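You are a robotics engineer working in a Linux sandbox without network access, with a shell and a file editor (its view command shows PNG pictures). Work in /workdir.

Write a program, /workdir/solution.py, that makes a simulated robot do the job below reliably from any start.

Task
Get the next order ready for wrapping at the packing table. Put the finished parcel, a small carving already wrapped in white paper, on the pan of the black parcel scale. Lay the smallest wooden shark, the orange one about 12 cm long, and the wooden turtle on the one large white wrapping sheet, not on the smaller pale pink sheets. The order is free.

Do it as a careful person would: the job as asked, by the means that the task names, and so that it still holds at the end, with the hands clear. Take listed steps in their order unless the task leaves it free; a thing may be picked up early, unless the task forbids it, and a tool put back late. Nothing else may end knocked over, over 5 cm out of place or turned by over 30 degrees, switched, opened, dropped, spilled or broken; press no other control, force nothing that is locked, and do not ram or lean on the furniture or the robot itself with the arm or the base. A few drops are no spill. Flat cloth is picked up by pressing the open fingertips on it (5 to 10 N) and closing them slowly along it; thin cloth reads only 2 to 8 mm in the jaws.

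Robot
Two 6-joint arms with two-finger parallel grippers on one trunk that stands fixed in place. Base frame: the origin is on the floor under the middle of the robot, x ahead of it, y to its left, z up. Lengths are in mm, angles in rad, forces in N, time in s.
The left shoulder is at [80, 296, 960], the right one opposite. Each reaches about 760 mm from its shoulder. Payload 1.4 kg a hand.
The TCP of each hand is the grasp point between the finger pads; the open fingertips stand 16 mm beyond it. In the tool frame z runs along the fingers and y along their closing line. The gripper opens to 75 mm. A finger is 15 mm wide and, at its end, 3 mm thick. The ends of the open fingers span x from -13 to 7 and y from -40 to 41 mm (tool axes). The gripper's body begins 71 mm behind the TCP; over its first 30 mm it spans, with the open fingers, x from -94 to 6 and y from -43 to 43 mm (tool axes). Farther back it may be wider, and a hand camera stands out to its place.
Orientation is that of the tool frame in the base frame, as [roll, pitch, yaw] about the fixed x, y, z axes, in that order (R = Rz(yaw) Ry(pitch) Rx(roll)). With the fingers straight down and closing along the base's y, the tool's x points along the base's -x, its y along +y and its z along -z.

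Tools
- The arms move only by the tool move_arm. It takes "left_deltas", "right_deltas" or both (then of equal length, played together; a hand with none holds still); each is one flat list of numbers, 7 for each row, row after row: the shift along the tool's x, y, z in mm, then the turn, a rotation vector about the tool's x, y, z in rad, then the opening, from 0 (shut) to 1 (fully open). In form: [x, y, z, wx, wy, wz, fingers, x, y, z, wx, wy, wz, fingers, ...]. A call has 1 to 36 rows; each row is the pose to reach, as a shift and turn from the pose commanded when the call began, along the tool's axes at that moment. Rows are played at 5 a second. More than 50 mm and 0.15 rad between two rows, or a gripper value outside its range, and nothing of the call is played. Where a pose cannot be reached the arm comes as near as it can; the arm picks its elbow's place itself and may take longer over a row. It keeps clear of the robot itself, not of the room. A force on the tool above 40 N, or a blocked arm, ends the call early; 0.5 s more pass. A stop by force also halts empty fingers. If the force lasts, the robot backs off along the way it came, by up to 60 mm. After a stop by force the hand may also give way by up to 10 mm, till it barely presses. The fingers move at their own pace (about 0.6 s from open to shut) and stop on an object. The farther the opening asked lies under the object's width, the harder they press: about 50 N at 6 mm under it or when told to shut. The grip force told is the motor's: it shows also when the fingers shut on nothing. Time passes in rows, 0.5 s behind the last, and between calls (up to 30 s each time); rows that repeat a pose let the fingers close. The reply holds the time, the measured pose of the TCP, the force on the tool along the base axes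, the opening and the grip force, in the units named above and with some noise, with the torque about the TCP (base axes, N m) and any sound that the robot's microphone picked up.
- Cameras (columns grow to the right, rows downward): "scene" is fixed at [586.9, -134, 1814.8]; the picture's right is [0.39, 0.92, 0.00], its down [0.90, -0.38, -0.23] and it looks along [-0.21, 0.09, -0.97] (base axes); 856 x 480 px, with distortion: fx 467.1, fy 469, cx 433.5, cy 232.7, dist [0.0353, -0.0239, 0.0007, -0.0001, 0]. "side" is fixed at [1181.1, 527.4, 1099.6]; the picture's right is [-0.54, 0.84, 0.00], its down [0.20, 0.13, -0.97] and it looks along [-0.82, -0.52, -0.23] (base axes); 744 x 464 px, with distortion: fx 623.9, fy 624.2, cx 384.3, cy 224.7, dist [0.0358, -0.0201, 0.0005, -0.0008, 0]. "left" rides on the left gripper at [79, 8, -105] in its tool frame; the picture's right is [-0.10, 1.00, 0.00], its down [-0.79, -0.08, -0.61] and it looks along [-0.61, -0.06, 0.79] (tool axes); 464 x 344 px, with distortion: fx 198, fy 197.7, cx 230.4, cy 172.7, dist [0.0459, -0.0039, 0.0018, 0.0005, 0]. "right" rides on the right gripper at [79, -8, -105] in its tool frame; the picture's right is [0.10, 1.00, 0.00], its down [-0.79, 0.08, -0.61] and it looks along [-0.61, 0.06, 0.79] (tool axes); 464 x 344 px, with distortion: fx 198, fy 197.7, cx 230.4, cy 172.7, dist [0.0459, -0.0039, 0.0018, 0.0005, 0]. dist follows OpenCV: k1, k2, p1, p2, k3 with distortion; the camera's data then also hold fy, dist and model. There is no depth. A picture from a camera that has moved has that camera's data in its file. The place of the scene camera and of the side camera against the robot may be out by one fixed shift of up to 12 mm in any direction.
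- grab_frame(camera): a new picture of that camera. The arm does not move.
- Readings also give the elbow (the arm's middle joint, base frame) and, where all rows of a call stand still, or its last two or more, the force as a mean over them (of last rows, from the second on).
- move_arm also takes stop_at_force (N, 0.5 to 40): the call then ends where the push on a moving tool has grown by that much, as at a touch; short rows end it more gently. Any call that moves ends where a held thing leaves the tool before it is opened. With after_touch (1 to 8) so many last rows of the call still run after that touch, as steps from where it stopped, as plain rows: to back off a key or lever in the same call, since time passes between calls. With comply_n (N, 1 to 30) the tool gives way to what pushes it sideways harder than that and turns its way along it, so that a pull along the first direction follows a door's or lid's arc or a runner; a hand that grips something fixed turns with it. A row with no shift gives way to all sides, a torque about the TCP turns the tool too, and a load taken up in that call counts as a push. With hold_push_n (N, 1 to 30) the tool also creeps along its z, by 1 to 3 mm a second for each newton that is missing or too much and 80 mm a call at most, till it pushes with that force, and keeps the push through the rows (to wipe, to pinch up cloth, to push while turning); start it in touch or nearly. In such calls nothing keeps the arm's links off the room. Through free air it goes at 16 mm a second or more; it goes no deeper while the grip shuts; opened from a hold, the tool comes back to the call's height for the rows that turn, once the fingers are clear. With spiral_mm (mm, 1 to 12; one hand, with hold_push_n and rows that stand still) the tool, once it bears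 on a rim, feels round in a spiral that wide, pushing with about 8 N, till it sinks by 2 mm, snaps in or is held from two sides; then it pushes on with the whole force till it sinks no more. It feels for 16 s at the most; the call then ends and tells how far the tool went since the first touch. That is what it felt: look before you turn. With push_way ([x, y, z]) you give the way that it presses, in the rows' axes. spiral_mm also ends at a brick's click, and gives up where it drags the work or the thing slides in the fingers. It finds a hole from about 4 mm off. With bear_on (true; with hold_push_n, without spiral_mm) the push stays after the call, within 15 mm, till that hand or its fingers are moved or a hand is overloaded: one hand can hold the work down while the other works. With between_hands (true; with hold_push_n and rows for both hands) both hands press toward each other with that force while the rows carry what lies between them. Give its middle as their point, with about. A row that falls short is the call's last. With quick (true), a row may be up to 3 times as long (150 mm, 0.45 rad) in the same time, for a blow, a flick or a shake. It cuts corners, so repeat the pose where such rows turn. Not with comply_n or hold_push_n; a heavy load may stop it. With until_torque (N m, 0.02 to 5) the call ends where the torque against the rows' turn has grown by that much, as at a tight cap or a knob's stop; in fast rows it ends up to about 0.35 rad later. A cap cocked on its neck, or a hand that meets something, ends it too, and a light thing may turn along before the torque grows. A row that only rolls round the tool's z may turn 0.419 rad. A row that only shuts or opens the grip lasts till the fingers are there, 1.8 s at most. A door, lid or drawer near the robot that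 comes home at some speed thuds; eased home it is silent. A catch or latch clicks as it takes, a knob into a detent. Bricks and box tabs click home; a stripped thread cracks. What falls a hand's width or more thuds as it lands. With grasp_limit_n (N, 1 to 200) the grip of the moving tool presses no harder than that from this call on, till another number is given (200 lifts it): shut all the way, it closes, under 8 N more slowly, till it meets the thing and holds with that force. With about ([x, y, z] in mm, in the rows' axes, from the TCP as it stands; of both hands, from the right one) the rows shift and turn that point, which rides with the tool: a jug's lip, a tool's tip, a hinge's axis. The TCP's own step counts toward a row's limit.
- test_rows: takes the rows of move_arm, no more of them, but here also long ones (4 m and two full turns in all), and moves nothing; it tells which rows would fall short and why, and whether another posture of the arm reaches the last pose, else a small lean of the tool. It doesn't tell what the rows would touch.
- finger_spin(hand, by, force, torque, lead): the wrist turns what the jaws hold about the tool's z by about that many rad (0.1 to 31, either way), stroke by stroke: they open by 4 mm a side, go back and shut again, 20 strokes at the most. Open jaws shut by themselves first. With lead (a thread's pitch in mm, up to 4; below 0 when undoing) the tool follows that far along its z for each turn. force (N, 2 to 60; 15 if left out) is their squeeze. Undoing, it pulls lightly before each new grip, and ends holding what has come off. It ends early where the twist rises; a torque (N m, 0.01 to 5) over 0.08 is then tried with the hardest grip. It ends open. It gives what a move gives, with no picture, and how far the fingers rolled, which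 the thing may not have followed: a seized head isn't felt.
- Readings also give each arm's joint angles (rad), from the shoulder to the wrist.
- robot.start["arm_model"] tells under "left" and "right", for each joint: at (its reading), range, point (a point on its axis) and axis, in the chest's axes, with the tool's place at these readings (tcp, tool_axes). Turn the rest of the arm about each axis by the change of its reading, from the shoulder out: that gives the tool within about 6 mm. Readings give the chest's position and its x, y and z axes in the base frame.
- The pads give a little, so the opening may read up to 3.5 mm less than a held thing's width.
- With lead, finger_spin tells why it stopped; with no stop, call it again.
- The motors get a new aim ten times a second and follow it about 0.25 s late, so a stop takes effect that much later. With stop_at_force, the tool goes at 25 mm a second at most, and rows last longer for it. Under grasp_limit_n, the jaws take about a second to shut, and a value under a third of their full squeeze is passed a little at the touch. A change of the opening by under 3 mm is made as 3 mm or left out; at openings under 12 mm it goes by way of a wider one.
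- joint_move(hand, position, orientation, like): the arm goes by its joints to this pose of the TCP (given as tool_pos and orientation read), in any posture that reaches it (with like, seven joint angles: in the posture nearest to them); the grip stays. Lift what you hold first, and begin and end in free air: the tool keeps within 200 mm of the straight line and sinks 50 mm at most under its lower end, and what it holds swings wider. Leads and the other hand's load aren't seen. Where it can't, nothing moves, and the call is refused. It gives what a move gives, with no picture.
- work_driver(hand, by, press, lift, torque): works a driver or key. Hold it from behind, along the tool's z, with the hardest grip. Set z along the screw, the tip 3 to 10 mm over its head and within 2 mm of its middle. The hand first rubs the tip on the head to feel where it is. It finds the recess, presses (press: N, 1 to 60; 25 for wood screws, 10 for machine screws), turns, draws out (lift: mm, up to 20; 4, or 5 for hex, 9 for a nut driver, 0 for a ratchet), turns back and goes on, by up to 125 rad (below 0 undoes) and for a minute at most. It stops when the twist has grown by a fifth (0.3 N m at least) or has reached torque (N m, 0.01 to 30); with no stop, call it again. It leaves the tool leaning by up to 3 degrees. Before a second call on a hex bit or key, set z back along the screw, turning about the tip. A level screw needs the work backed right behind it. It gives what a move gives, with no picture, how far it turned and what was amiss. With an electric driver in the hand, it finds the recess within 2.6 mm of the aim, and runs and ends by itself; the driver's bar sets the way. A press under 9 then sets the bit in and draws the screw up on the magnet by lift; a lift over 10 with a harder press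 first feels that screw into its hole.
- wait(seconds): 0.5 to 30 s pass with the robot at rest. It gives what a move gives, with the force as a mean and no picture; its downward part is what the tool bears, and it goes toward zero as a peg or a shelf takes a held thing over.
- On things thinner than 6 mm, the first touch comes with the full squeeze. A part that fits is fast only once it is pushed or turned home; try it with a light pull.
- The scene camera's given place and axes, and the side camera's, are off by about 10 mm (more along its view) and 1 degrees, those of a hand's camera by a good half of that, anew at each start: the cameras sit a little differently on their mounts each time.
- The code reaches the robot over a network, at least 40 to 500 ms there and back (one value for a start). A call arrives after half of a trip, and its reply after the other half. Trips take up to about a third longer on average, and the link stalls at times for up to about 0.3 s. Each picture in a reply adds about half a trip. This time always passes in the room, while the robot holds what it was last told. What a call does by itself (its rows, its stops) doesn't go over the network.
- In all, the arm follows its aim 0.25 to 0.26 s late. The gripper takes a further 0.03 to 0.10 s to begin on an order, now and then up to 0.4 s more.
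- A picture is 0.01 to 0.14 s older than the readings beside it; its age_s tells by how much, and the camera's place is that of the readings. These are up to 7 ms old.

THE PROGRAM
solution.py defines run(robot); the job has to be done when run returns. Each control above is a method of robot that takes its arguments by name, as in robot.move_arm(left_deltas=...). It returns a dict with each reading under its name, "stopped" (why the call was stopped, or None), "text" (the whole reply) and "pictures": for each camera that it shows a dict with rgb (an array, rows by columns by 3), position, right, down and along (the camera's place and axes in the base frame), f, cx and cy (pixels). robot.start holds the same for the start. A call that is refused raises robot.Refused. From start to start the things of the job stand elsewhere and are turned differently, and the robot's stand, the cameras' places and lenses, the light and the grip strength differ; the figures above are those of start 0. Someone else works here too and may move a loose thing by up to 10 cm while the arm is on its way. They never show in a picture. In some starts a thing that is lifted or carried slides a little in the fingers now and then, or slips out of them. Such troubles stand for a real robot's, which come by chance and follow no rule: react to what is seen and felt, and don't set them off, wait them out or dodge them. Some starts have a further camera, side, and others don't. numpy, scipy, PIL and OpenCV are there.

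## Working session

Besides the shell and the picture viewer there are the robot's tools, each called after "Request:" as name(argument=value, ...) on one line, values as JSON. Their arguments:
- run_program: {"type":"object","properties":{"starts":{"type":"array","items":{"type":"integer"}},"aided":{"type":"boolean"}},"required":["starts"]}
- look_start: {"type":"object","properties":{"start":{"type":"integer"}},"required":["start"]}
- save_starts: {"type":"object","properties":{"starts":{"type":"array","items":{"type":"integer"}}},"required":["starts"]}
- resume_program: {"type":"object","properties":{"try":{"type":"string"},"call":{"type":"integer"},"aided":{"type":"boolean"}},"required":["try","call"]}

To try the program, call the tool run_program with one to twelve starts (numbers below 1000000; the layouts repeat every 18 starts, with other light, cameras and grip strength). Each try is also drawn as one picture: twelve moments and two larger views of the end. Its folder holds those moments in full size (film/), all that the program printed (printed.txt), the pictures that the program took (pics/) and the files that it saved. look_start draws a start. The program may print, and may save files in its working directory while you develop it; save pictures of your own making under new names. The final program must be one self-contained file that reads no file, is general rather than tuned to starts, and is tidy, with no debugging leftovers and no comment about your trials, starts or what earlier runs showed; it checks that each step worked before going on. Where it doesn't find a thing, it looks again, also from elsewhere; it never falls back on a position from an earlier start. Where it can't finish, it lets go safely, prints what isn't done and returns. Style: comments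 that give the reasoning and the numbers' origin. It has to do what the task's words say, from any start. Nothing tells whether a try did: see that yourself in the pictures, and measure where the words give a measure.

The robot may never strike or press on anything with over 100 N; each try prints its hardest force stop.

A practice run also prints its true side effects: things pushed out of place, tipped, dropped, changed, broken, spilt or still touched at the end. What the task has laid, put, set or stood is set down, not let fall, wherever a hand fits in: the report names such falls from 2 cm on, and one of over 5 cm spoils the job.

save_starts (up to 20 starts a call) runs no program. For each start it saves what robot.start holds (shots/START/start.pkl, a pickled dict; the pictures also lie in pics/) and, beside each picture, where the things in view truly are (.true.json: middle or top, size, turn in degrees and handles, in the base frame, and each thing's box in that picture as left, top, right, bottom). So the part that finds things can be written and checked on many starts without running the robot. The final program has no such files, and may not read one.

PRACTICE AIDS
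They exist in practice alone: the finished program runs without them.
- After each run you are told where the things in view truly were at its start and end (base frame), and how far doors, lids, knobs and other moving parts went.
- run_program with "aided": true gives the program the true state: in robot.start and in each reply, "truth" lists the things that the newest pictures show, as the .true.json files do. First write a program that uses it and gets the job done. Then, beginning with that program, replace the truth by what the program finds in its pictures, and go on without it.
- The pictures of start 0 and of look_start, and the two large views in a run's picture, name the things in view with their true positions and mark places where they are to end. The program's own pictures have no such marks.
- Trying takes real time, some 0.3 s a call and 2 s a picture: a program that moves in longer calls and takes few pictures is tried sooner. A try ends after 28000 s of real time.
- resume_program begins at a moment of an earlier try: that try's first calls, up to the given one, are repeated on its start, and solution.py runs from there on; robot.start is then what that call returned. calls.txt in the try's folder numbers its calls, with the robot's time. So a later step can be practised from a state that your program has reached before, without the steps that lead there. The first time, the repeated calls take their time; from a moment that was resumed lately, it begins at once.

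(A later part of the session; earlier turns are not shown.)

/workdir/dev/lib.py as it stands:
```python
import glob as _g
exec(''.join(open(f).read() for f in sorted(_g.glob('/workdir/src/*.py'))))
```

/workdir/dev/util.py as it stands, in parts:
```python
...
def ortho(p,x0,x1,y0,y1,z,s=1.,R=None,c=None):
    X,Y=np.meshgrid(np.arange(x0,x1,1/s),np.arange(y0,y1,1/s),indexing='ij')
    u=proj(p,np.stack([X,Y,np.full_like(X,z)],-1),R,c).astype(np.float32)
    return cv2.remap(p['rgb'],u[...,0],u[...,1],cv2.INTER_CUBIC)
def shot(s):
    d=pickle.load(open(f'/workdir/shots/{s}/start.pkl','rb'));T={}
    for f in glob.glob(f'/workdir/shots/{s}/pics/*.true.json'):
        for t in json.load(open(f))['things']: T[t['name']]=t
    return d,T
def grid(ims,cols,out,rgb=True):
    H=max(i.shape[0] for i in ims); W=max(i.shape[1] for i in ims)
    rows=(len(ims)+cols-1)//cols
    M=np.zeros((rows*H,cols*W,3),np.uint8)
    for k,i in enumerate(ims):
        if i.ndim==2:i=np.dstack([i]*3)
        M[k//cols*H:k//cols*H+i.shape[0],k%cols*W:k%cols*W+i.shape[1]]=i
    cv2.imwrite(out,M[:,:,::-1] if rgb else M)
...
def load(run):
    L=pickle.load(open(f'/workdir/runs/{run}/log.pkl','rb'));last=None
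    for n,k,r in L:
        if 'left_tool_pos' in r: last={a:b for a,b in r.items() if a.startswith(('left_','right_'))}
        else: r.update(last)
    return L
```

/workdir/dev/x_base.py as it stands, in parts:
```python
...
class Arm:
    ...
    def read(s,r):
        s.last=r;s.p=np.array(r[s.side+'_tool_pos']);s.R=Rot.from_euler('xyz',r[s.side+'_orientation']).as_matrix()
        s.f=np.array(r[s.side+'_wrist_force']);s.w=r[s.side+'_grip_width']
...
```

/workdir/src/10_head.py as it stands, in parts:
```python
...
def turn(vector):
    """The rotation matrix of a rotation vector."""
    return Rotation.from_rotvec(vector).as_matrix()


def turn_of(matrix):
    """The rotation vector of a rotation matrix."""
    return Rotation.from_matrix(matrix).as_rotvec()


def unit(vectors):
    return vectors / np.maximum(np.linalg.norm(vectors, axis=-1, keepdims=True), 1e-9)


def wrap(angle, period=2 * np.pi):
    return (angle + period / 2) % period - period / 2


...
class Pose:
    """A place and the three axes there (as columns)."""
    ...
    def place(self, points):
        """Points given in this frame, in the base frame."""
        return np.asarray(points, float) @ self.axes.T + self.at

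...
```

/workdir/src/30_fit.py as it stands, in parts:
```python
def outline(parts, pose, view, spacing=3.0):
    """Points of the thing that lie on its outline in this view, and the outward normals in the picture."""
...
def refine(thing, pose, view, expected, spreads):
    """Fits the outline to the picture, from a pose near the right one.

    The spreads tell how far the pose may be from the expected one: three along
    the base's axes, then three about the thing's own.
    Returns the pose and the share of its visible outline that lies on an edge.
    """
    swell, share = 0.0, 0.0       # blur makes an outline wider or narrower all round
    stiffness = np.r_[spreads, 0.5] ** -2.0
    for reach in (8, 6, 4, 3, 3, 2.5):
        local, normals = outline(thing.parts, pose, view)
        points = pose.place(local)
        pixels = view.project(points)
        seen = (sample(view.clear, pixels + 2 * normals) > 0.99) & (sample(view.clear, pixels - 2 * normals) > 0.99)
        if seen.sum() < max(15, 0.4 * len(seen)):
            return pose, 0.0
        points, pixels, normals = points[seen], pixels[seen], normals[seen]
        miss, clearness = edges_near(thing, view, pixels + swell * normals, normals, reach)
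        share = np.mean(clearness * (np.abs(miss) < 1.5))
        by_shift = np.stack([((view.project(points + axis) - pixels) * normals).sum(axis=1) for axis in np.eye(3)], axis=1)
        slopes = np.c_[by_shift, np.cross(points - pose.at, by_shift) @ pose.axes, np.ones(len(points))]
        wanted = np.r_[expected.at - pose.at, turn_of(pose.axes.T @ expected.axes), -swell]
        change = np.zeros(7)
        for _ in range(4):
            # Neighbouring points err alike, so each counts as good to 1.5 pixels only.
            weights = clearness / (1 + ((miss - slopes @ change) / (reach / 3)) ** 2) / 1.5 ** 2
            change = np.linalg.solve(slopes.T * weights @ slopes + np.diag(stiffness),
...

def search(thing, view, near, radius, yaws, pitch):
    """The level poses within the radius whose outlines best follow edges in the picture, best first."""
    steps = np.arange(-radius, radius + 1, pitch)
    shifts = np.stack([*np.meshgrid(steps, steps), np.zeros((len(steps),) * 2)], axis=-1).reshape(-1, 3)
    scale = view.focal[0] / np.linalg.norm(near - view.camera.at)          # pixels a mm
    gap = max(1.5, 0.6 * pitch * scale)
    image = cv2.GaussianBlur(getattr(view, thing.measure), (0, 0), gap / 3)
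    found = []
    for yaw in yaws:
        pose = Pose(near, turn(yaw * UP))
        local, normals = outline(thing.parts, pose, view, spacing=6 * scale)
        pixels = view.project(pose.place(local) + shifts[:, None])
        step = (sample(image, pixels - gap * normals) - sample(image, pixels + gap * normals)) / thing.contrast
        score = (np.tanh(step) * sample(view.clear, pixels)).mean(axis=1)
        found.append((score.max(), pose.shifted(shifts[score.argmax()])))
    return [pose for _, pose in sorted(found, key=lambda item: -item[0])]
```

```bash
cd /workdir; cat dev/fing.py dev/ba.py dev/t7.py dev/shapes0.py dev/tagmont.py dev/tags.py; ls runs/003_start0 runs/003_start0/film
```

```text
from util import *
from lib import *
import types
from scipy.optimize import least_squares
def tool_of(r,side): return Pose(np.array(r[side+'_tool_pos'],float),Rotation.from_euler('xyz',r[side+'_orientation']).as_matrix())
def parts(x):
    ty,fx,fz,bx,my,mz,oy,m2y,m2z=x
    a=[[6.5,38,16],[6.5,ty,16],[fx,38,fz],[bx,38,-55],[6.5,my,mz]]
    b=[[6.5,my,mz],[6.5,m2y,m2z],[bx,38,-55]]
    c=[[6.5,m2y,m2z],[6.5,oy,-55],[bx,38,-55]]
    return [np.c_[np.array(p)*[1,s,1],np.full((len(p),3),.3)] for p in (a,b,c) for s in(1,-1)]
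x=np.array([40.5,-4,16,-80,48,-15,62,55,-35.])
views=[];tools=[]
for s in range(58):
    d,T=shot(s);v=View(d['pictures']['left']);v.clear[232:]=0;views.append(v);tools.append(tool_of(d,'left'))
SP=[4,4,4,.008,.008,.008]
def init(th,v,t):
    best=None
    loc,nr=outline(th.parts,t,v,4);px=v.project(t.place(loc));ok=sample(v.clear,px+[0,15])>.99;px=px[ok];nr=nr[ok];loc=loc[ok]
    g=np.arange(-12,12.1,2);sh=np.array(list(product(g,g,g)))
    px=v.project(t.place(loc+sh[:,None]));st=(sample(v.dark,px-2*nr)-sample(v.dark,px+2*nr))/.3
    return t@Pose(sh[np.tanh(st).mean(1).argmax()],np.eye(3))
A=np.linspace(0,2*np.pi,360,endpoint=False);N=np.stack([np.cos(A),np.sin(A)],1)
poses=None
for it in range(12):
    th=types.SimpleNamespace(parts=parts(x),measure='dark',contrast=.3)
    if poses is None or it==3: poses=[init(th,v,t) for v,t in zip(views,tools)]
    out=[refine(th,p,v,t,SP) for p,v,t in zip(poses,views,tools)];poses=[o[0] for o in out]
    rel=np.array([np.r_[(t.inverse()@p).at,np.degrees(turn_of((t.inverse()@p).axes))] for p,t in zip(poses,tools)])
    m=rel.mean(0)
    if it<8: poses=[p@Pose(-m[:3],turn(-np.radians(m[3:]))) for p in poses]
    D=[]
    for v,p,o in zip(views,poses,out):
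        loc,nr=outline(th.parts,o[0],v,3.);px=v.project(o[0].place(loc));ok=sample(v.clear,px+[0,3])>.99;px=px[ok];nr=nr[ok]
        mm,cl=edges_near(th,v,px,nr,7 if it<4 else 3);q=(px+mm[:,None]*nr)[cl>.9];D.append(v.flat(v.camera.at+100*v.rays(q))*v.focal@N.T)
    def res(z):
        r=[];P=parts(z)
        for v,p,d in zip(views,poses,D):
            r.append(np.min([(d-(v.flat(p.place(q[:,:3]))*v.focal@N.T).max(0)).max(1) for q in P],0)-.45)
        return np.r_[np.concatenate(r),(z-x)*.5]
    r=least_squares(res,x,loss='soft_l1',diff_step=1e-3,max_nfev=5);x=r.x
    print(it,x,'rms',np.sqrt(np.mean(r.fun**2)).round(2),'mean',m,'sd',rel.std(0),np.round(np.percentile([o[1] for o in out],[0,10,50]),2),flush=True)
ims=[]
for i in (0,5,13):
    v=views[i];p=out[i][0];loc,nr=outline(parts(x),p,v,3);px=v.project(p.place(loc));im=cv2.resize(shot(i)[0]['pictures']['left']['rgb'][125:265,80:400],None,fx=2,fy=2)
    for q in (px-[80,125])*2+.5: cv2.circle(im,(int(round(q[0])),int(round(q[1]))),1,(0,255,255),-1)
    ims.append(im)
grid(ims,3,'a.png')
from util import *
from lib import *
from shapes0 import *
import types,sys
from scipy.optimize import least_squares
from scipy.sparse import lil_matrix
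name=sys.argv[1];S=TURTLE if name=='turtle' else SHARK
V=[o for o in pickle.load(open('views.pkl','rb')) if name in o[2] and o[6]>0.55]
views=[]
for o in V:
    v=View(o[3]);v.clear=o[7].astype(np.float32);views.append(v)
sizes=[len(c) for c in S['chains']];x0=np.concatenate([np.array(c,float) for c in S['chains']]).ravel();NS=len(x0)+3
def chains(x): return np.split(x[:NS-3].reshape(-1,6),np.cumsum(sizes)[:-1])
A=np.linspace(0,2*np.pi,72,endpoint=False);N=np.stack([np.cos(A),np.sin(A)],1)
def sd(parts,pose,v,pts):
    PN=pts@N.T;out=[]
    E=np.concatenate(parts);C=v.camera.local(pose.place(E[:,:3]));M=v.camera.axes.T@pose.axes
    c=C[:,:2]/C[:,2:];J=np.zeros((len(E),2,3));J[:,0,0]=J[:,1,1]=1;J[:,:,2]=-c;J=J/C[:,2,None,None]*v.focal[None,:,None]
    B=J@M*E[:,None,3:]
    h=(c*v.focal)@N.T+np.linalg.norm(N@B,axis=2);k=0
    for p in parts:
        out.append((PN-h[k:k+len(p)].max(0)).max(1));k+=len(p)
    return np.min(out,0)
poses=[Pose(o[4],o[5]) for o in V];x=np.r_[x0,0,0,0];sw=np.zeros(len(V))
for it in range(3):
    th=types.SimpleNamespace(parts=parts_of(chains(x),S['mirror']),shows_in=lambda v:v.red,contrast=0.2)
    D=[]
    for v,p,s in zip(views,poses,sw):
        loc,nr=outline(th.parts,p,v,2.0);px=v.project(p.place(loc))
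        ok=(sample(v.clear,px+2*nr)>.99)&(sample(v.clear,px-2*nr)>.99);px=px[ok];nr=nr[ok]
        m,cl=edges_near(th,v,px+s*nr,nr,5 if it==0 else 3);q=(px+(m+s)[:,None]*nr)[cl>0.7]
        D.append(v.flat(v.camera.at+100*v.rays(q))*v.focal)
    def unpack(z,i): 
        d=z[NS+7*i:NS+7*i+7];return Pose(poses[i].at+d[:3],poses[i].axes@turn(d[3:6])),sw[i]+d[6]
    def res(z):
        ch=chains(z);parts=parts_of(ch,S['mirror']);r=[]
        for i,v in enumerate(views):
            p,s=unpack(z,i);t=V[i][8];hand=V[i][1]=='left'
            e=(sd(parts,p,v,D[i])-s)/0.8;e=e/(1+e*e/4)**.25
            tp=Pose.lying(*t['centre'][:2],np.radians(t['yaw'])+z[NS-1])
            rng=np.linalg.norm(v.camera.at-p.at)
            r+=[e,(p.at-tp.place([z[NS-3],z[NS-2],0]))/((4+.03*rng) if hand else 15),turn_of(tp.axes.T@p.axes)/(.05 if hand else .02),[s/0.4]]
        E=z[:NS-3].reshape(-1,6);g=[(z[:NS-3]-x0)/4,np.minimum(E[:,3:]-0.8,0).ravel()*10]
        if name=='turtle': g+=[E[:3,1]*10,[E[0,0]*10,(E[5,2]-E[5,5])*3,(E[7,2]-E[7,5])*3]]
        else: g+=[[z[NS-3]*10,E[2,1]*10,(E[1,1]-E[3,1]),(E[7,2]-E[7,5])*3]]
        return np.concatenate(r+g)
    z=np.r_[x,np.zeros(7*len(V))];n=len(res(z));sp=lil_matrix((n,len(z)),dtype=int);sp[:,:NS]=1;k=0
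    for i in range(len(V)): m=len(D[i])+7;sp[k:k+m,NS+7*i:NS+7*i+7]=1;k+=m
    from scipy.optimize._numdiff import approx_derivative,group_columns
    gr=group_columns(sp.tocsc());step=np.r_[np.full(NS-1,.05),1e-3,np.tile([.05]*3+[1e-3]*3+[.02],len(V))]
    for k in range(6):
        f=res(z);J=approx_derivative(res,z,method='2-point',abs_step=step,f0=f,sparsity=(sp.tocsc(),gr)).toarray()
        H=J.T@J;dz=-np.linalg.solve(H+np.diag(1e-4/step**2*.01),J.T@f)
        for a in (1,.5,.25,0):
            if a==0 or (res(z+a*dz)**2).sum()<(f**2).sum():break
        z=z+a*dz
    print(it,np.sqrt(np.mean(res(z)**2)),flush=True)
    new=[unpack(z,i) for i in range(len(V))];poses=[a for a,b in new];sw=np.array([b for a,b in new]);x=z[:NS]
for c in chains(x): print(np.round(c,1).tolist())
print('origin',x[-3:],'swell',[np.mean([s for s,o in zip(sw,V) if o[1]==c]) for c in('scene','side','left')])
pickle.dump((chains(x),x[-3:]),open(name+'.pkl','wb'))
parts=parts_of(chains(x),S['mirror']);ims=[]
for i in [i for i in range(len(V)) if V[i][0].startswith('r')][::4][:8]+[i for i in range(len(V)) if V[i][1]=='side'][:4]:
    v=views[i];p=poses[i];loc,nr=outline(parts,p,v,1.5);px=v.project(p.place(loc));c=(px.max(0)+px.min(0))/2;k=280/(np.ptp(px,axis=0).max()+10)
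    im=cv2.warpAffine(V[i][3]['rgb'],np.array([[k,0,150-k*c[0]],[0,k,150-k*c[1]]]),(300,300),flags=cv2.INTER_CUBIC)
    for q in (px-c)*k+150: cv2.circle(im,(int(round(q[0])),int(round(q[1]))),1,(0,255,255),-1)
    ims.append(im)
grid(ims,6,name+'.png')
from util import *
from lib import *
from shapes0 import *
import types,time
def mk(S,rocks): return types.SimpleNamespace(parts=parts_of(S['chains'],S['mirror']),shows_in=lambda v:v.red,contrast=0.2,rocks=rocks)
TH={'wooden turtle carving':mk(TURTLE,0.),'wooden orange shark carving':mk(SHARK,0.1)}
items=[]
for s in range(18):
    d,T=shot(s)
    for c in ('scene','side','left'): items.append((f's{s}{c}',c,d['pictures'][c],T,d))
T0=shot(0)[1]
for i,(n,k,r) in enumerate(pickle.load(open('../runs/002_start0/log.pkl','rb'))):
    if n=='grab_frame' and 'left' in r['pictures']: items.append((f'r2_{i}','left',r['pictures']['left'],T0,r))
for s in (0,5,13):
  for i,(n,k,r) in enumerate(pickle.load(open(f'../runs/003_start{s}/log.pkl','rb'))):
    if n=='grab_frame' and 'left' in r['pictures'] and r['tag'].split()[1] in('high','hover','mid','bottom','left'): items.append((f'r3_{s}_{i}','left',r['pictures']['left'],{t['name']:t for t in r['truth']},r))
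out=[];t0=time.time()
for tag,c,pic,T,r in items:
    v=View(pic)
    if c=='left':
        v.clear[cv2.dilate(((v.light<np.log(85))&(v.red<0.2)&(v.yellow<0.2)).astype(np.uint8),np.ones((5,5)))>0]=0
        v.clear[:]=1;v.clear[:2]=0;v.clear[-2:]=0;v.clear[:,:2]=0;v.clear[:,-2:]=0
        v.clear[cv2.dilate(cv2.erode(((v.light<np.log(85))&(v.red<0.15)&(v.yellow<0.15)).astype(np.uint8),np.ones((3,3))),np.ones((9,9)))>0]=0
    for n,th in TH.items():
        if n not in T: continue
        t=T[n];c0=np.array([*t['centre'][:2],750.])
        u=v.project(c0)
        if not(15<u[0]<v.red.shape[1]-15 and 15<u[1]<v.red.shape[0]-15):continue
        cand=search(th,v,c0,60 if c=='side' else 40,np.radians(t['yaw']+np.array([-5,0,5])),4)
        p,sh=refine(th,cand[0],v,750,8 if c=='left' else 10,0.05 if c=='left' else 0.02)
        out.append((tag,c,n,pic,p.at,p.axes,sh,v.clear>0,t))
print(time.time()-t0,len(out))
pickle.dump(out,open('views.pkl','wb'))
for n in TH:
  for c in ('scene','side','left'):
    print(n,c,np.round(sorted(o[6] for o in out if o[1]==c and o[2]==n),2))
import numpy as np
TURTLE=dict(chains=[[[0,0,13,30,23,10]],
 [[26,0,13,6,5,4],[39,0,13,6.5,5.5,5]],
 [[22,13,10,5,4,3],[23,29,7,5.5,4,2.5],[12,42,1.5,1,1,1]],
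 [[-19,14,8,5,4,3],[-31,22,1.5,1,1,1]]],mirror=[2,3],sym=[0,1])
SHARK=dict(chains=[[[43,-2,14,8,7,6],[20,-1,13,14,11,11],[-8,-1,12,14,10.5,10.5],[-44,-2,12,4,3.5,3.5]],
 [[21,-3,22,6,2,2],[17,-7,40,1,1,1]],
 [[25,8,10,8,3,2],[14,28,1.5,1,1,1]],
 [[-55,-4,25,1,1,1],[-45,-2,12,4,2.5,3.5],[-53,0,1,1,1,1]]],mirror=[],sym=[])
def parts_of(chains,mirror):
    ch=[np.array(c,float) for c in chains]
    ch+=[ch[i]*[1,-1,1,1,1,1] for i in mirror]
    return [c[i:i+2] for c in ch for i in range(max(1,len(c)-1))]
import sys
sys.path.insert(0,'/workdir/dev')
from util import *
out=sys.argv[1];cols=int(sys.argv[2]);tags=sys.argv[3].split(',');ims=[]
for run in sys.argv[4:]:
    L=pickle.load(open(run+'/log.pkl','rb'))
    for i,(n,k,r) in enumerate(L):
        if r.get('tag') in tags:
            for c,p in r['pictures'].items():
                if c in('left','right'):
                    im=p['rgb'].copy();cv2.putText(im,f"{i} {r['tag']}",(5,335),0,0.6,(0,255,0),2);ims.append(im)
grid(ims,cols,out)
import pickle,sys
L=pickle.load(open(sys.argv[1]+'/log.pkl','rb'))
print([(i,r.get('tag'),list(r['pictures'])[0][0]) for i,(n,k,r) in enumerate(L) if n=='grab_frame'])
runs/003_start0:
calls.txt
film
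film.png
log.pkl
pics
printed.txt
solution.py

runs/003_start0/film:
00_0s.png
01_10s.png
02_24s.png
03_30s.png
04_41s.png
05_53s.png
06_64s.png
07_77s.png
08_89s.png
09_95s.png
10_107s.png
11_107s.png
```

View /workdir/dev/a.png

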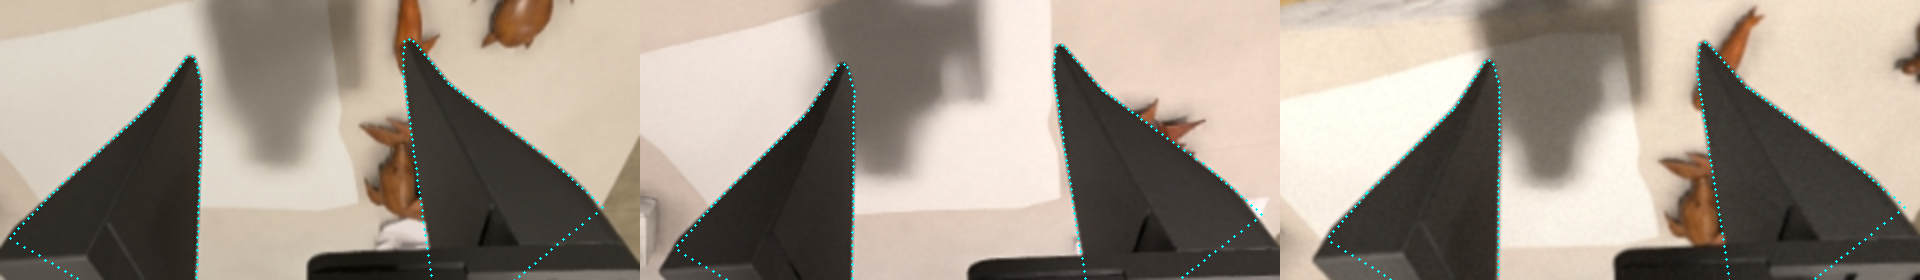

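View /workdir/start0/pics/000_scene.png

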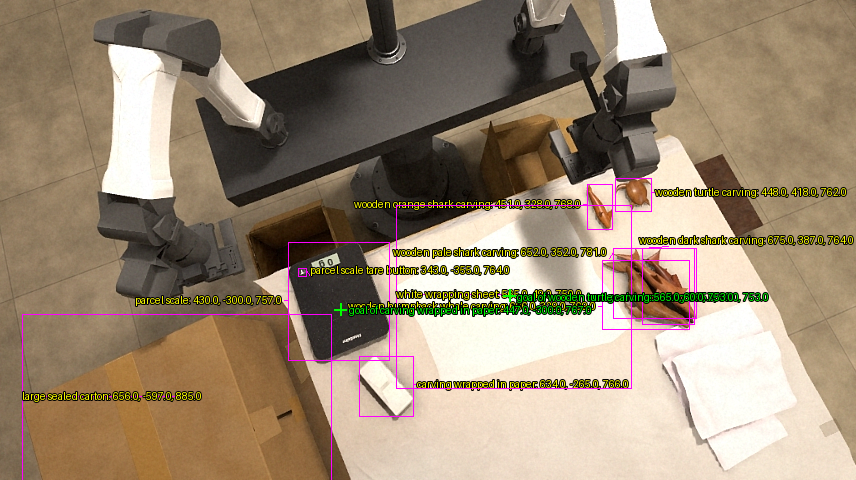

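```bash
cd /workdir; python dev/tagmont.py dev/a.png 4 "scale,parcel far,parcel high,parcel hover,parcel mid,parcel lifted,parcel carried,parcel left" runs/003_start0 runs/003_start13; python - <<'E'
import sys;sys.path.insert(0,'dev')
from util import *
ims=[]
for s in (0,1,2,3,5,7,9,10,12,13,14,16):
    d,T=shot(s);im=ortho(d['pictures']['scene'],250,850,-600,700,750,0.48);cv2.putText(im,str(s),(5,20),0,.6,(0,255,0),2);ims.append(im)
grid(ims,3,'dev/b.png')
E
```

```text
(no output)
```

View /workdir/dev/a.png

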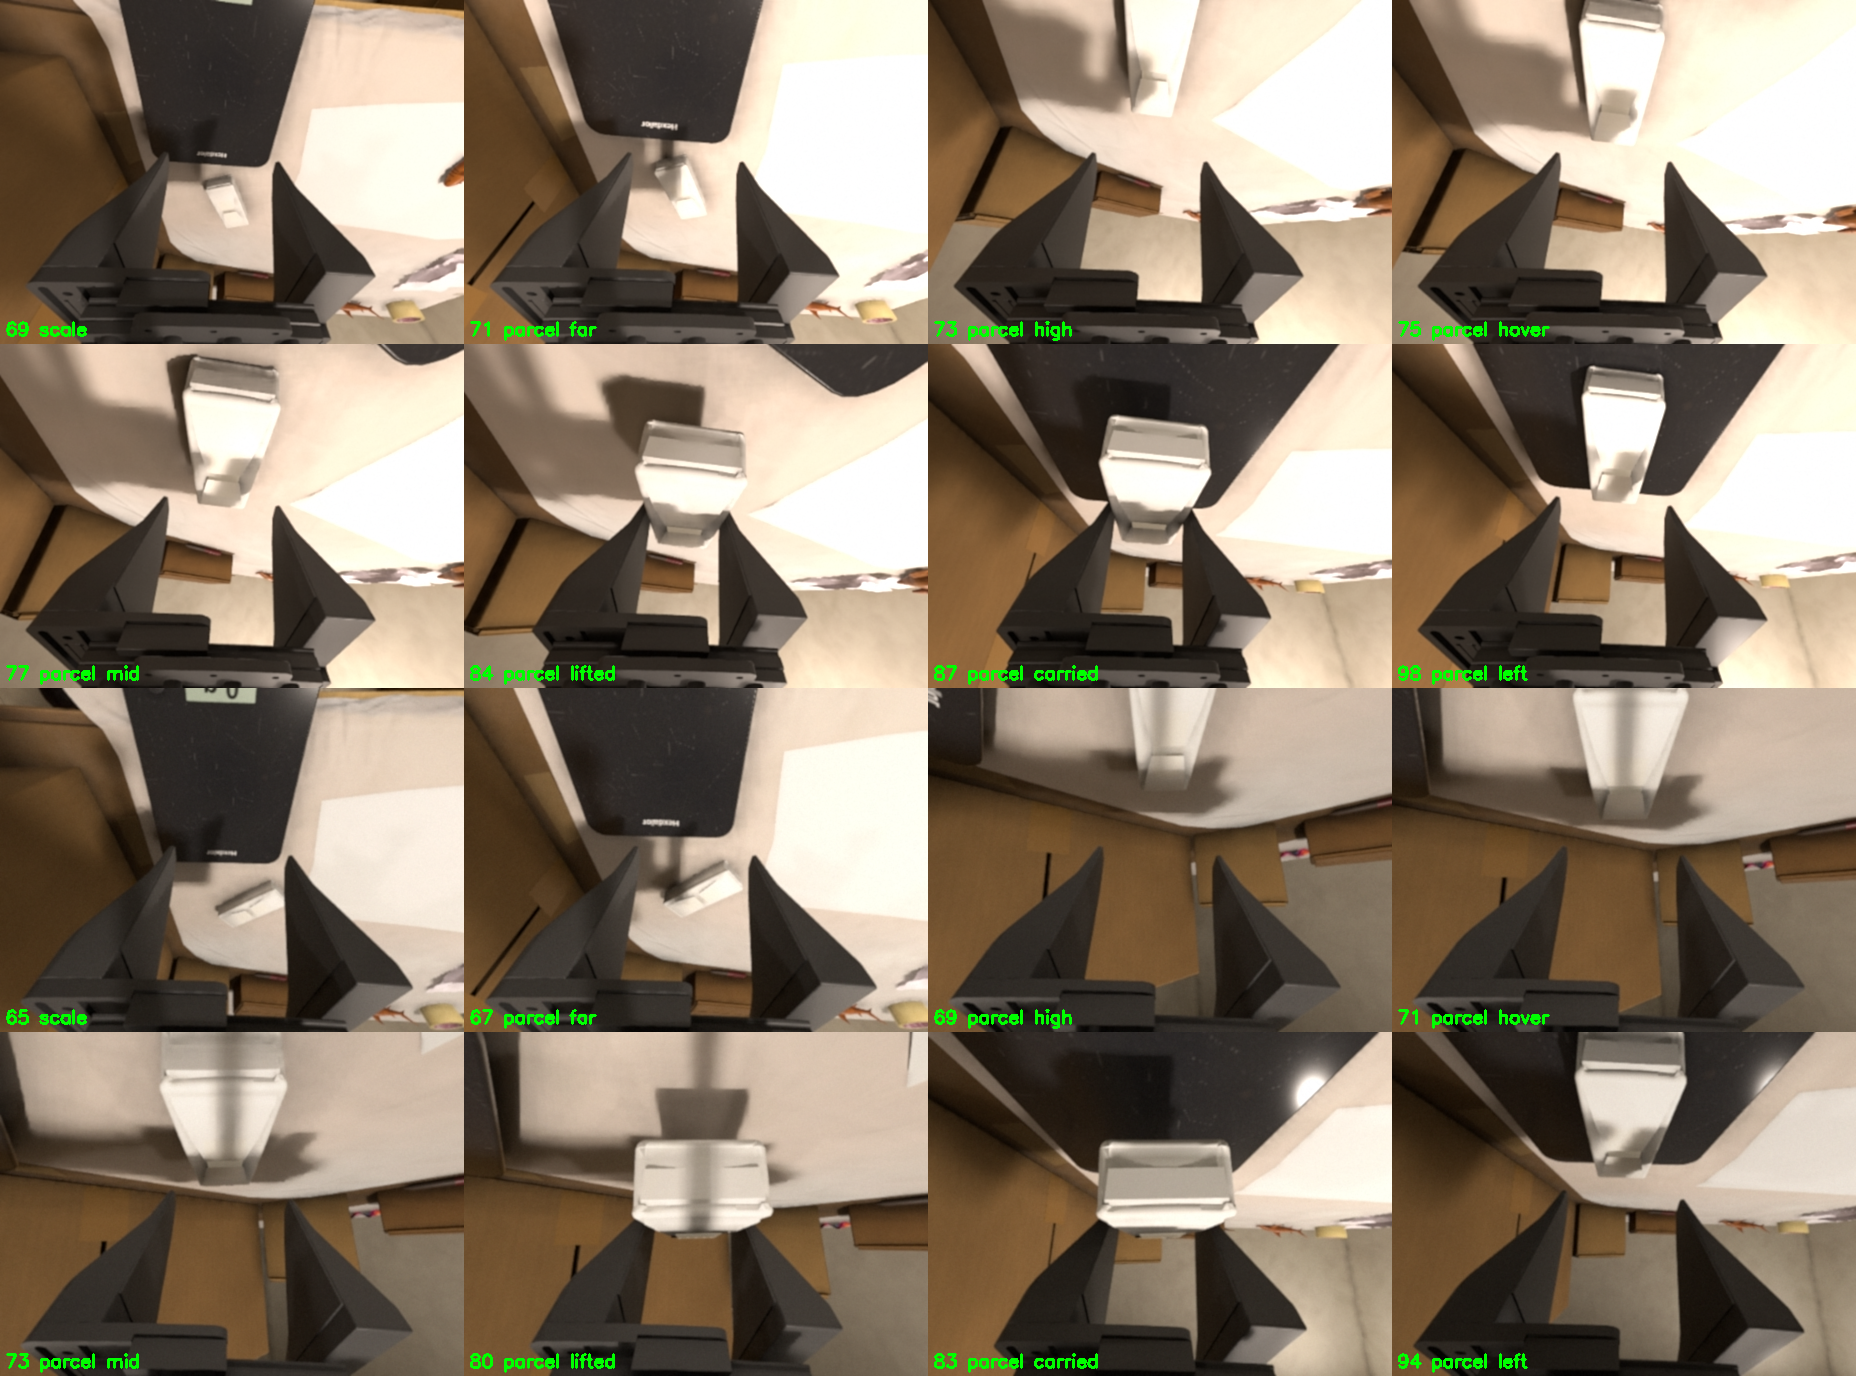

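View /workdir/dev/b.png

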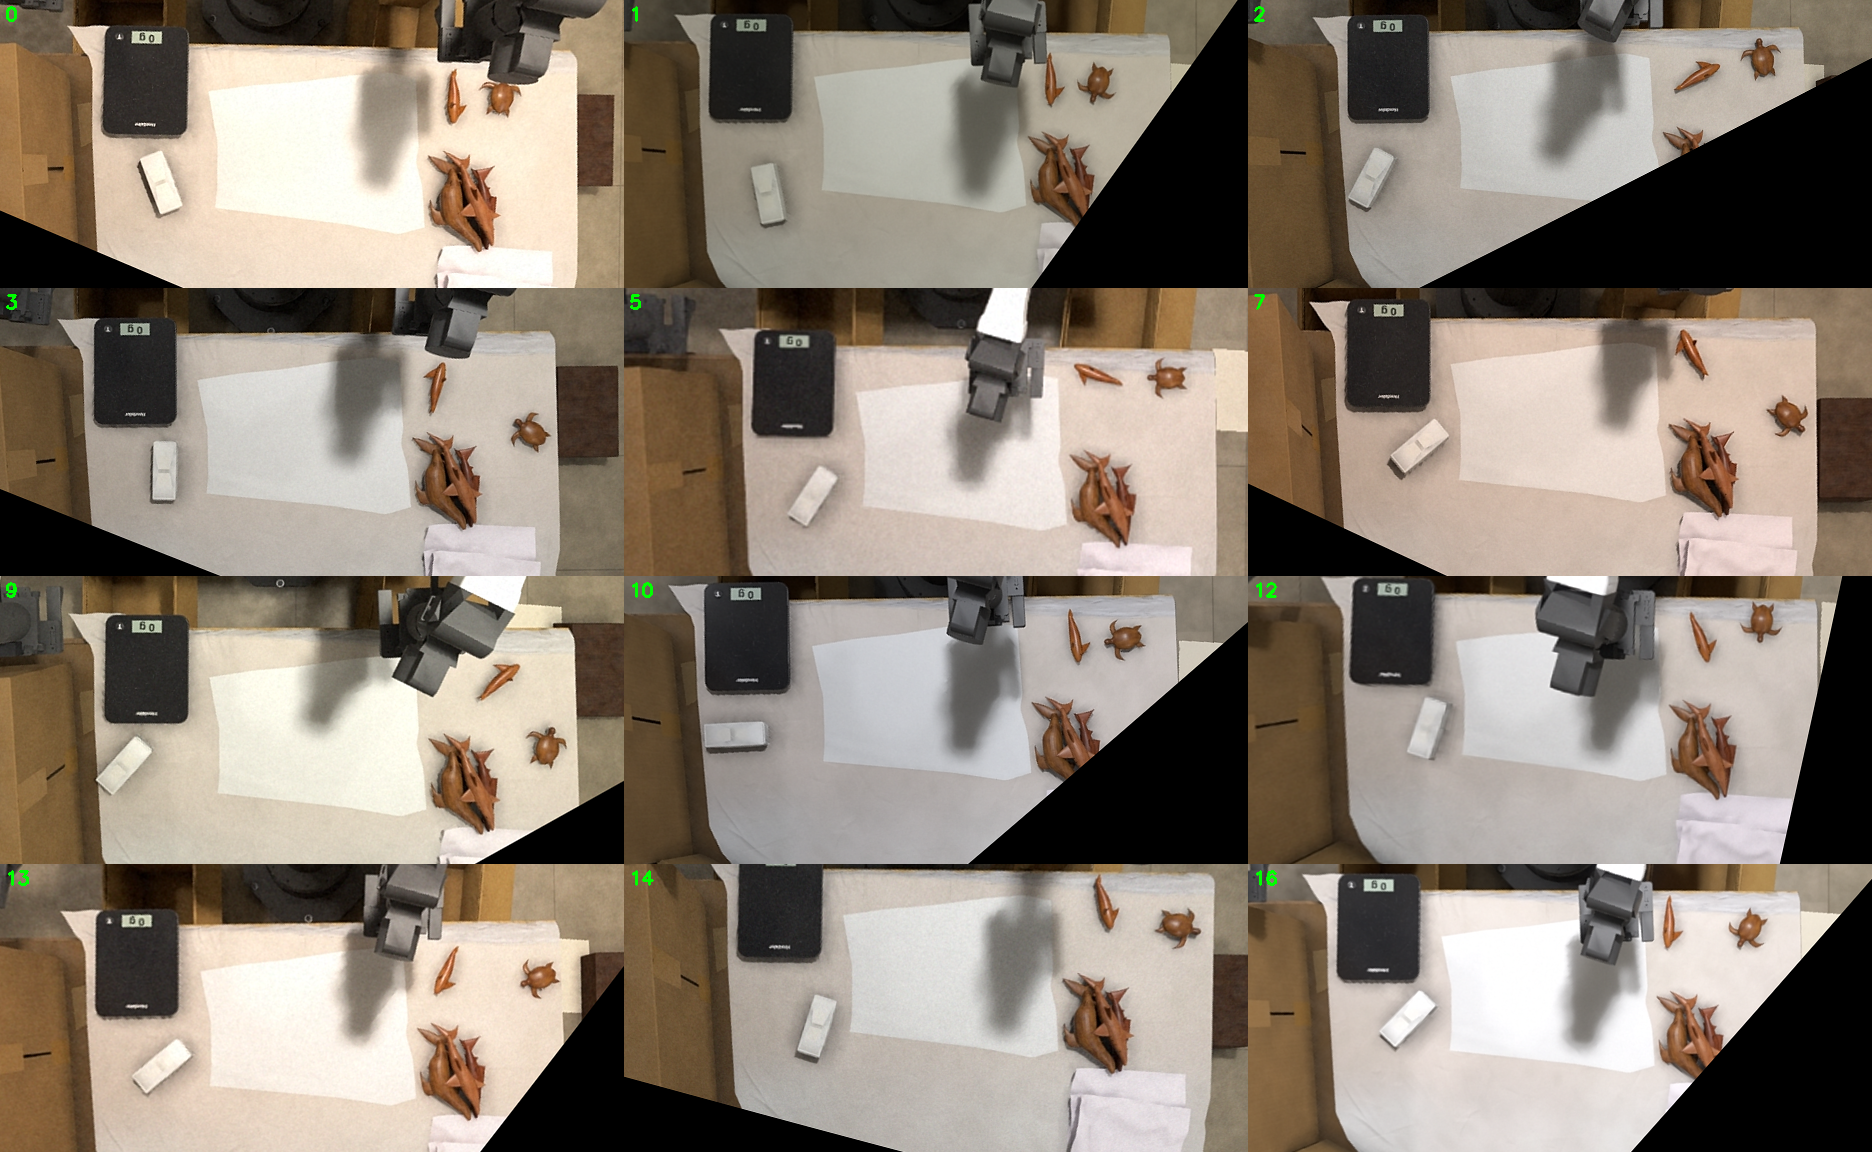

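```bash
cd /workdir; cat > src/20_view.py <<'E'


# ---------------------------------------------------------------- pictures

class View:
    """A picture, the camera's place, and the colour measures used on it.

    Ratios of the colours change little with light and shade.  The cloth is
    pinkish: white paper is less red than it, and the wood far redder.
    """

    def __init__(self, picture):
        axes = np.stack([picture["right"], picture["down"], picture["along"]], axis=1)
        self.camera = Pose(np.array(picture["position"], float), turn(turn_of(axes)))
        self.focal = np.array([picture["f"], picture.get("fy", picture["f"])], float)
        self.centre = np.array([picture["cx"], picture["cy"]], float)
        self.dist = np.array(picture.get("dist", np.zeros(5)), float)
        # The 4 keeps the grain of dark pixels out of the ratios.
        rgb = cv2.GaussianBlur(picture["rgb"].astype(np.float32), (0, 0), 0.8) + 4
        red, green, blue = cv2.split(np.log(rgb))
        self.red = red - green
        self.light = green - np.percentile(green, 90)      # about 0 on the lit cloth
        # For finding edges: differences over the brightness round about, which
        # a blurred edge crosses half way just where it truly lies.
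        around = cv2.GaussianBlur(rgb[..., 1], (0, 0), 6)
        self.wood = (rgb[..., 0] - 1.1 * rgb[..., 1]) / around
        self.dark = -rgb[..., 1] / around
        # Black is as colourless as paper, but darker than any shadow (a third of the light).
        self.paper = -self.red - 0.5 * (green - blue) + 0.5 * np.minimum(self.light + 1.1, 0)
        self.clear = np.zeros_like(green)                  # 1 where the room can be seen
        self.clear[2:-2, 2:-2] = 1

    def flat(self, points):
        """Points as a pinhole camera of focal length 1 sees them."""
        local = self.camera.local(points)
        return local[..., :2] / np.maximum(local[..., 2:], 1.0)

    def project(self, points):
        flat = self.flat(points)
        x, y = flat[..., 0], flat[..., 1]
        r2 = np.minimum(x * x + y * y, 3.0)                # the lens model folds back far outside the picture
        k1, k2, p1, p2, k3 = self.dist
        gain = 1 + r2 * (k1 + r2 * (k2 + r2 * k3))
        bent = np.stack([x * gain + 2 * p1 * x * y + p2 * (r2 + 2 * x * x),
                         y * gain + 2 * p2 * x * y + p1 * (r2 + 2 * y * y)], axis=-1)
        return bent * self.focal + self.centre

    def on_level(self, flat, z):
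        """Where the rays through these points of the pinhole picture meet the height z."""
        rays = np.c_[flat, np.ones(len(flat))] @ self.camera.axes.T
        return self.camera.at + rays * (z - self.camera.at[2]) / np.minimum(rays[:, 2:], -0.05)

    def hide(self, points, margin):
        """Marks what lies behind the hull of these points as not seen."""
        hull = cv2.convexHull(self.project(points).clip(-5000, 5000).astype(np.int32))
        cv2.fillConvexPoly(self.clear, hull, 0)
        cv2.polylines(self.clear, [hull], True, 0, 2 * margin + 1)


def sample(image, pixels):
    """The picture's values at these pixels, 0 outside it."""
    return ndimage.map_coordinates(image, [pixels[..., 1], pixels[..., 0]], order=1)


def level_grid(xs, ys, z):
    return np.stack(np.meshgrid(xs, ys, [z], indexing="ij"), axis=-1)[:, :, 0]
E
cat > src/15_things.py <<'E'


# ---------------------------------------------------------------- the things

@dataclass(eq=False)
class Thing:
    """A shape as it lies, x along its length and z up from what it lies on, and how to take it.

    Each part is the hull of some ellipsoids, given as x, y, z and three radii.
    The measures are taken from pictures of the things.
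    """
    name: str
    parts: list
    measure: str                  # the colour measure of View in which it stands out
    contrast: float               # the least step of that measure that makes a clear edge
    width: float = 0.0            # across it, where it is gripped
    opening: float = 1.0          # of the fingers as they come down round it
    grip_at: tuple = (0.0,)       # places along it that the fingers can take, the best first
    tip_height: float = 4.0       # of the fingertips over what it lies on

    def __post_init__(self):
        self.parts = [np.array(part, float) for part in self.parts]
        balls = np.concatenate(self.parts)
        self.radius = (np.hypot(balls[:, 0], balls[:, 1]) + balls[:, 3:5].min(axis=1)).max()
        self.height = (balls[:, 2] + balls[:, 5]).max()


def limb(*balls):
    """The parts between each of these ellipsoids and the next."""
    return [list(pair) for pair in zip(balls, balls[1:])]


def both_sides(parts):
    return [np.multiply(part, [1, side, 1, 1, 1, 1]) for part in parts for side in (1, -1)]


def box(length, width, height, corner):
    return [[[x * (length / 2 - corner), y * (width / 2 - corner), z, corner, corner, 1]
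             for x, y, z in product((-1, 1), (-1, 1), (1, height - 1))]]


# The shark is taken behind its fins; the turtle across its shell, between the flippers.
SHARK = Thing("shark", [
    *limb([39.6, -2.2, 12.1, 9.7, 6.5, 5.7], [23.4, -0.9, 11.1, 16.6, 11.1, 8.7],
          [-6.6, 0.1, 10.4, 18, 9.7, 8.9], [-42.2, -1.3, 12, 8.8, 3.8, 3.5]),
    *limb([16.7, -5.9, 23.6, 3.5, 3.3, 0.8], [15.4, -8.3, 37.3, 0.8, 1.1, 0.8]),
    *limb([26.7, 8.7, 10.5, 9.3, 3.5, 2.4], [15.3, 27.5, 2.3, 0.7, 2.3, 1.9]),
    *limb([-54.4, -1.5, 24.9, 0.7, 1.7, 0.8], [-46.8, -0.1, 13.8, 3.2, 3.1, 6], [-53.4, 1.5, 1.2, 0.8, 0.9, 0.8]),
], "wood", 0.15, width=22, opening=0.7, grip_at=(-2,))
TURTLE = Thing("turtle", [
    [[0, 0, 9.8, 29.4, 22.4, 10.9]],
    *limb([25.4, 0, 7.7, 4.4, 5, 3.4], [38.6, 0, 11.2, 5.7, 5.8, 4.6]),
    *both_sides(limb([20.1, 17.8, 5.7, 5.4, 5.9, 3.2], [21.7, 31.8, 3.4, 5, 3.4, 3.3], [11.1, 42, 0, 1.4, 0.8, 0.7])),
    *both_sides(limb([-22.3, 14.4, 5.6, 6.8, 5.7, 2.3], [-31.4, 21, 2.7, 6.4, 1.1, 1.9])),
], "wood", 0.15, width=46, opening=0.92, grip_at=(-2,))
PARCEL = Thing("parcel", box(120, 50, 31, 3), "paper", 0.03, width=50, grip_at=(0, -10, 10, -20, 20), tip_height=7)
SCALE = Thing("scale", box(220, 170, 17, 15), "dark", 0.5)
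PAN = np.array([17.0, 0.0, 17.0])            # the pan's middle on the scale, whose display is at -x
PAN_HALF = 70.0
DISPLAY = np.array([-88.0, 0.0, 17.0])

# One finger in the tool's frame, fully open, as the hand's camera sees it.
FINGER = [[[*corner, 0.3, 0.3, 0.3] for corner in part] for part in (
    [(6.5, 38, 16), (6.5, 40.1, 16), (-5.2, 38, 15.4), (6.5, 45, -11), (-56, 38, -55)],
    [(6.5, 45, -11), (6.5, 58.6, -42.5), (-56, 38, -55)],
    [(6.5, 58.6, -42.5), (6.5, 62.1, -55), (-56, 38, -55)])]
FINGERS = Thing("fingers", both_sides(FINGER), "dark", 0.3)
E
python - <<'E'
s=open('/workdir/src/30_fit.py').read()
i=s.index('def search(')
s=s[:i]+'''def search(thing, view, near, radius, yaws, count):
    """The level poses round a point whose outlines best follow edges in the picture, best first."""
    pitch, half = thing.radius / 20, 30           # cells of the plan view, and half a pattern in cells
    level = near[2] + thing.height / 3
    steps = pitch * np.arange(-int(radius / pitch) - half, int(radius / pitch) + half + 1)
    pixels = view.project(level_grid(near[0] + steps, near[1] + steps, level))
    plan = cv2.GaussianBlur(sample(getattr(view, thing.measure), pixels), (0, 0), 1)
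    slope = np.stack(np.gradient(plan), axis=-1) * -3 / thing.contrast
    seen = ndimage.minimum_filter(sample(view.clear, pixels), 5)
    outward = unit(slope) * (np.tanh(np.linalg.norm(slope, axis=-1)) * seen)[..., None]
    scores = []
    for yaw in yaws:
        pose = Pose(near, turn(yaw * UP))
        points, normals = outline(thing.parts, pose, view, pitch * view.focal[0] / np.linalg.norm(near - view.camera.at))
        flat = view.flat(pose.place(points))
        spots = view.on_level(flat, level)
        along = view.on_level(flat + 1e-3 * normals[:, ::-1] * [-1, 1], level) - spots
        cells = np.rint((spots - near)[:, :2] / pitch).clip(-half, half).astype(int) + half
        pattern = np.zeros((2 * half + 1, 2 * half + 1, 2), np.float32)
        np.add.at(pattern, tuple(cells.T), unit(along[:, 1::-1] * [-1, 1]) / len(cells))
        scores.append(cv2.matchTemplate(outward, pattern, cv2.TM_CCORR))
    best_yaw, score = np.argmax(scores, axis=0), np.max(scores, axis=0)
    peaks = np.argwhere(score == ndimage.maximum_filter(score, 15))
    peaks = peaks[np.argsort(-score[tuple(peaks.T)])[:count]]
    return [Pose(near + [steps[i + half], steps[j + half], 0], turn(yaws[best_yaw[i, j]] * UP)) for i, j in peaks]


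def find(thing, view, near, radius, doubt):
    """The thing's pose within the radius of a point, or None.

    The doubt is how far the camera's height (mm) and tilt (rad) may be out.
    """
    spreads = [30, 30, doubt[0], doubt[1], doubt[1], 0.3]
    fits = []
    for rough in search(thing, view, near, radius, np.arange(0, 360, 10) * DEG, 4):
        for flip in (0, np.pi):                   # head and tail are easily mistaken in the rough search
            yaws = rough.yaw + flip + np.arange(-12, 13, 4) * DEG
            guess = search(thing, view, rough.at, thing.radius / 3, yaws, 1)[0]
            fits.append(refine(thing, guess, view, guess, spreads))
    pose, share = max(fits, key=lambda fit: fit[1])
    return pose, share
'''
s=s.replace("share = np.mean(clearness * (np.abs(miss) < 1.5))","share = (np.sum(clearness * (np.abs(miss) < 1.5)) + 0.4 * np.sum(~seen)) / len(seen)")
s=s.replace("Returns the pose and the share of its visible outline that lies on an edge.","Returns the pose and the share of its outline that lies on an edge; hidden\n    stretches count 0.4, neither for nor against it.")
open('/workdir/src/30_fit.py','w').write(s)
E
cat > dev/t9.py <<'E'
from util import *
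from lib import *
import time,sys
NM={SHARK:'wooden orange shark carving',TURTLE:'wooden turtle carving',PARCEL:'carving wrapped in paper',SCALE:'parcel scale'}
res={t:[] for t in NM}
t0=time.time()
for s in range(int(sys.argv[1])):
    d,T=shot(s);v=View(d['pictures']['scene'])
    for th,n in NM.items():
        p,sh=find(th,v,np.array([550,50,750.]),620,(10,.02))
        t=T.get(n)
        if t is None: print(s,n,'not in view',p.at,sh);continue
        per=np.pi if th in(PARCEL,SCALE) else 2*np.pi
        e=np.r_[p.at-[*t['centre'][:2],750],np.degrees(wrap(p.yaw-np.radians(t['yaw'])-(np.pi/2 if th is SCALE and t['size'][0]<200 else 0),per)),sh]
        res[th].append(e)
        if np.hypot(*e[:2])>45 or abs(e[3])>8 or sh<.65: print(s,th.name,e)
print(time.time()-t0)
for th in NM:
    r=np.array(res[th]);print(th.name,r.mean(0),r.std(0),np.percentile(r[:,4],[0,10,50]))
E
cd dev; python t9.py 18
```

```text
6 parcel [37.19 28.81 -0.19  1.47  0.98]
6 scale [ 44.83  19.8  -12.43   0.51   0.74]
7 shark [-46.65   5.33   0.14  -0.3    0.91]
11 scale [-384.64  633.68   22.82  -89.48    0.64]
14 shark [-31.38  38.3    1.21  -1.23   1.  ]
14 turtle [-34.12  44.74   1.65  -0.13   0.85]
15 scale [ 17.22  -9.43 -10.71  -0.85   0.54]
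56.70302629470825
shark [-0.63 -1.73  0.52  0.54  0.97] [17.6  20.25  0.45  0.9   0.03] [0.91 0.93 0.98]
turtle [-2.22 -1.03  0.11  0.06  0.91] [17.21 19.73  0.76  0.85  0.03] [0.83 0.88 0.92]
parcel [-0.46 -3.69 -2.56 -0.12  0.97] [18.58 16.69  2.99  0.77  0.04] [0.86 0.93 0.98]
scale [-16.18  28.75  -4.36  -5.5    0.78] [ 91.3  147.76   8.39  20.38   0.1 ] [0.54 0.71 0.78]
```

```bash
cd /workdir; python - <<'E'
s=open('src/20_view.py').read()
s=s.replace("        self.dark = -rgb[..., 1] / around\n","        self.dark = -rgb[..., 1] / around\n        self.black = -np.exp(self.light)\n")
open('src/20_view.py','w').write(s)
s=open('src/15_things.py').read()
s=s.replace('box(220, 170, 17, 15), "dark", 0.5','box(220, 170, 17, 15), "black", 0.15')
open('src/15_things.py','w').write(s)
E
cat >> dev/util.py <<'E'
def overlay(L,th,p,v,rgb,size=300,pad=30,label=''):
    loc,nr=L['outline'](th.parts,p,v,2.0);px=v.project(p.place(loc));q=px.clip([0,0],rgb.shape[1::-1]);c=(q.max(0)+q.min(0))/2;k=size/(np.ptp(q,axis=0).max()+pad)
    im=cv2.warpAffine(rgb,np.array([[k,0,size/2-k*c[0]],[0,k,size/2-k*c[1]]]),(size,size),flags=cv2.INTER_CUBIC)
    for q in (px-c)*k+size/2: cv2.circle(im,(int(round(q[0])),int(round(q[1]))),1,(0,255,255),-1)
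    cv2.putText(im,label,(3,14),0,.45,(0,255,0),1)
    return im
E
cat > dev/t10.py <<'E'
from util import *
from lib import *
ims=[]
for s in (0,6,11,15,14,2):
    d,T=shot(s);v=View(d['pictures']['scene'])
    p,sh=find(SCALE,v,np.array([550,50,750.]),620,(10,.02));print(s,p.at,sh,T['parcel scale'])
    ims.append(overlay(globals(),SCALE,p,v,d['pictures']['scene']['rgb'],label=f'{s} {sh:.2f}'))
for s in (0,5,13):
    for n,k,r in load(f'003_start{s}'):
        if r.get('tag') in('scale','parcel far'):
            v=View(r['pictures']['right']);t=Pose(np.array(r['right_tool_pos']),Rotation.from_euler('xyz',r['right_orientation']).as_matrix())
            for part in FINGERS.parts: v.hide(t.place(part[:,:3]),6)
            c=[t for t in r['truth'] if t['name']=='parcel scale'][0]['centre']
            p,sh=find(SCALE,v,np.array([c[0],c[1],750.]),80,(8,.06));print(s,r['tag'],p.at-[c[0],c[1],750],np.degrees(turn_of(p.axes@turn(UP*p.yaw).T)),np.degrees(p.yaw),sh)
            ims.append(overlay(globals(),SCALE,p,v,r['pictures']['right']['rgb'],label=f'{s} {sh:.2f}'))
grid(ims,6,'a.png')
E
cd dev; python t10.py
```

```text
0 [ 426.89 -295.23  755.03] 0.7557136134097451 {'name': 'parcel scale', 'centre': [430.0, -300.0, 757.0], 'size': [170.0, 220.0, 18.0], 'yaw': -90.0, 'tilt': 2, 'foot_top_z': [745.0, 769.0], 'box': [-7, 148, 36, 200]}
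6 [241.49 354.58 742.38] 0.6481426239013672 {'name': 'parcel scale', 'centre': [380.0, -300.0, 757.0], 'size': [170.0, 220.0, 18.0], 'yaw': -90.0, 'tilt': 2, 'foot_top_z': [745.0, 769.0], 'box': [-7, 153, 23, 190]}
11 [ 431.02 -301.02  741.04] 0.7941136853448276 {'name': 'parcel scale', 'centre': [430.0, -300.0, 757.0], 'size': [170.0, 220.0, 18.0], 'yaw': -90.0, 'tilt': 2, 'foot_top_z': [745.0, 769.0], 'box': [-7, 107, 58, 191]}
15 [212.08 -19.93 781.12] 0.6326669546274039 {'name': 'parcel scale', 'centre': [380.0, -300.0, 757.0], 'size': [170.0, 220.0, 18.0], 'yaw': -90.0, 'tilt': 2, 'foot_top_z': [745.0, 769.0], 'box': [-7, 112, 71, 209]}
14 [ 345.48 -273.7   751.69] 0.742396170632881 {'name': 'parcel scale', 'centre': [380.0, -300.0, 757.0], 'size': [170.0, 220.0, 18.0], 'yaw': -90.0, 'tilt': 2, 'foot_top_z': [745.0, 769.0], 'box': [-7, 120, 26, 169]}
2 [ 396.12 -310.82  734.69] 0.7786284938003077 {'name': 'parcel scale', 'centre': [380.0, -300.0, 757.0], 'size': [170.0, 220.0, 18.0], 'yaw': -90.0, 'tilt': 2, 'foot_top_z': [745.0, 769.0], 'box': [-8, 92, 72, 196]}
0 scale [-10.    -8.8    1.93] [-1.12  3.23  0.03] 179.73984352879773 0.7093548049926759
0 parcel far [-7.68 -7.6   7.02] [-1.12  3.16  0.03] -179.9801077991468 0.6522938919067383
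5 scale [44.35  7.32  2.96] [-10.62  -5.76  -0.54] -0.11946676874182893 0.5765608269551078
5 parcel far [ 7.94  9.46 -8.81] [-0.44 -3.28 -0.01] -0.6377854869987175 0.6733196716308594
13 scale [33.06  2.07 10.77] [-1.96 -1.16 -0.02] 3.937247197345925 0.5647190933227538
13 parcel far [-0.22 -3.86 11.51] [-0.85  0.76  0.01] -175.9518625121447 0.6634989013671876
```

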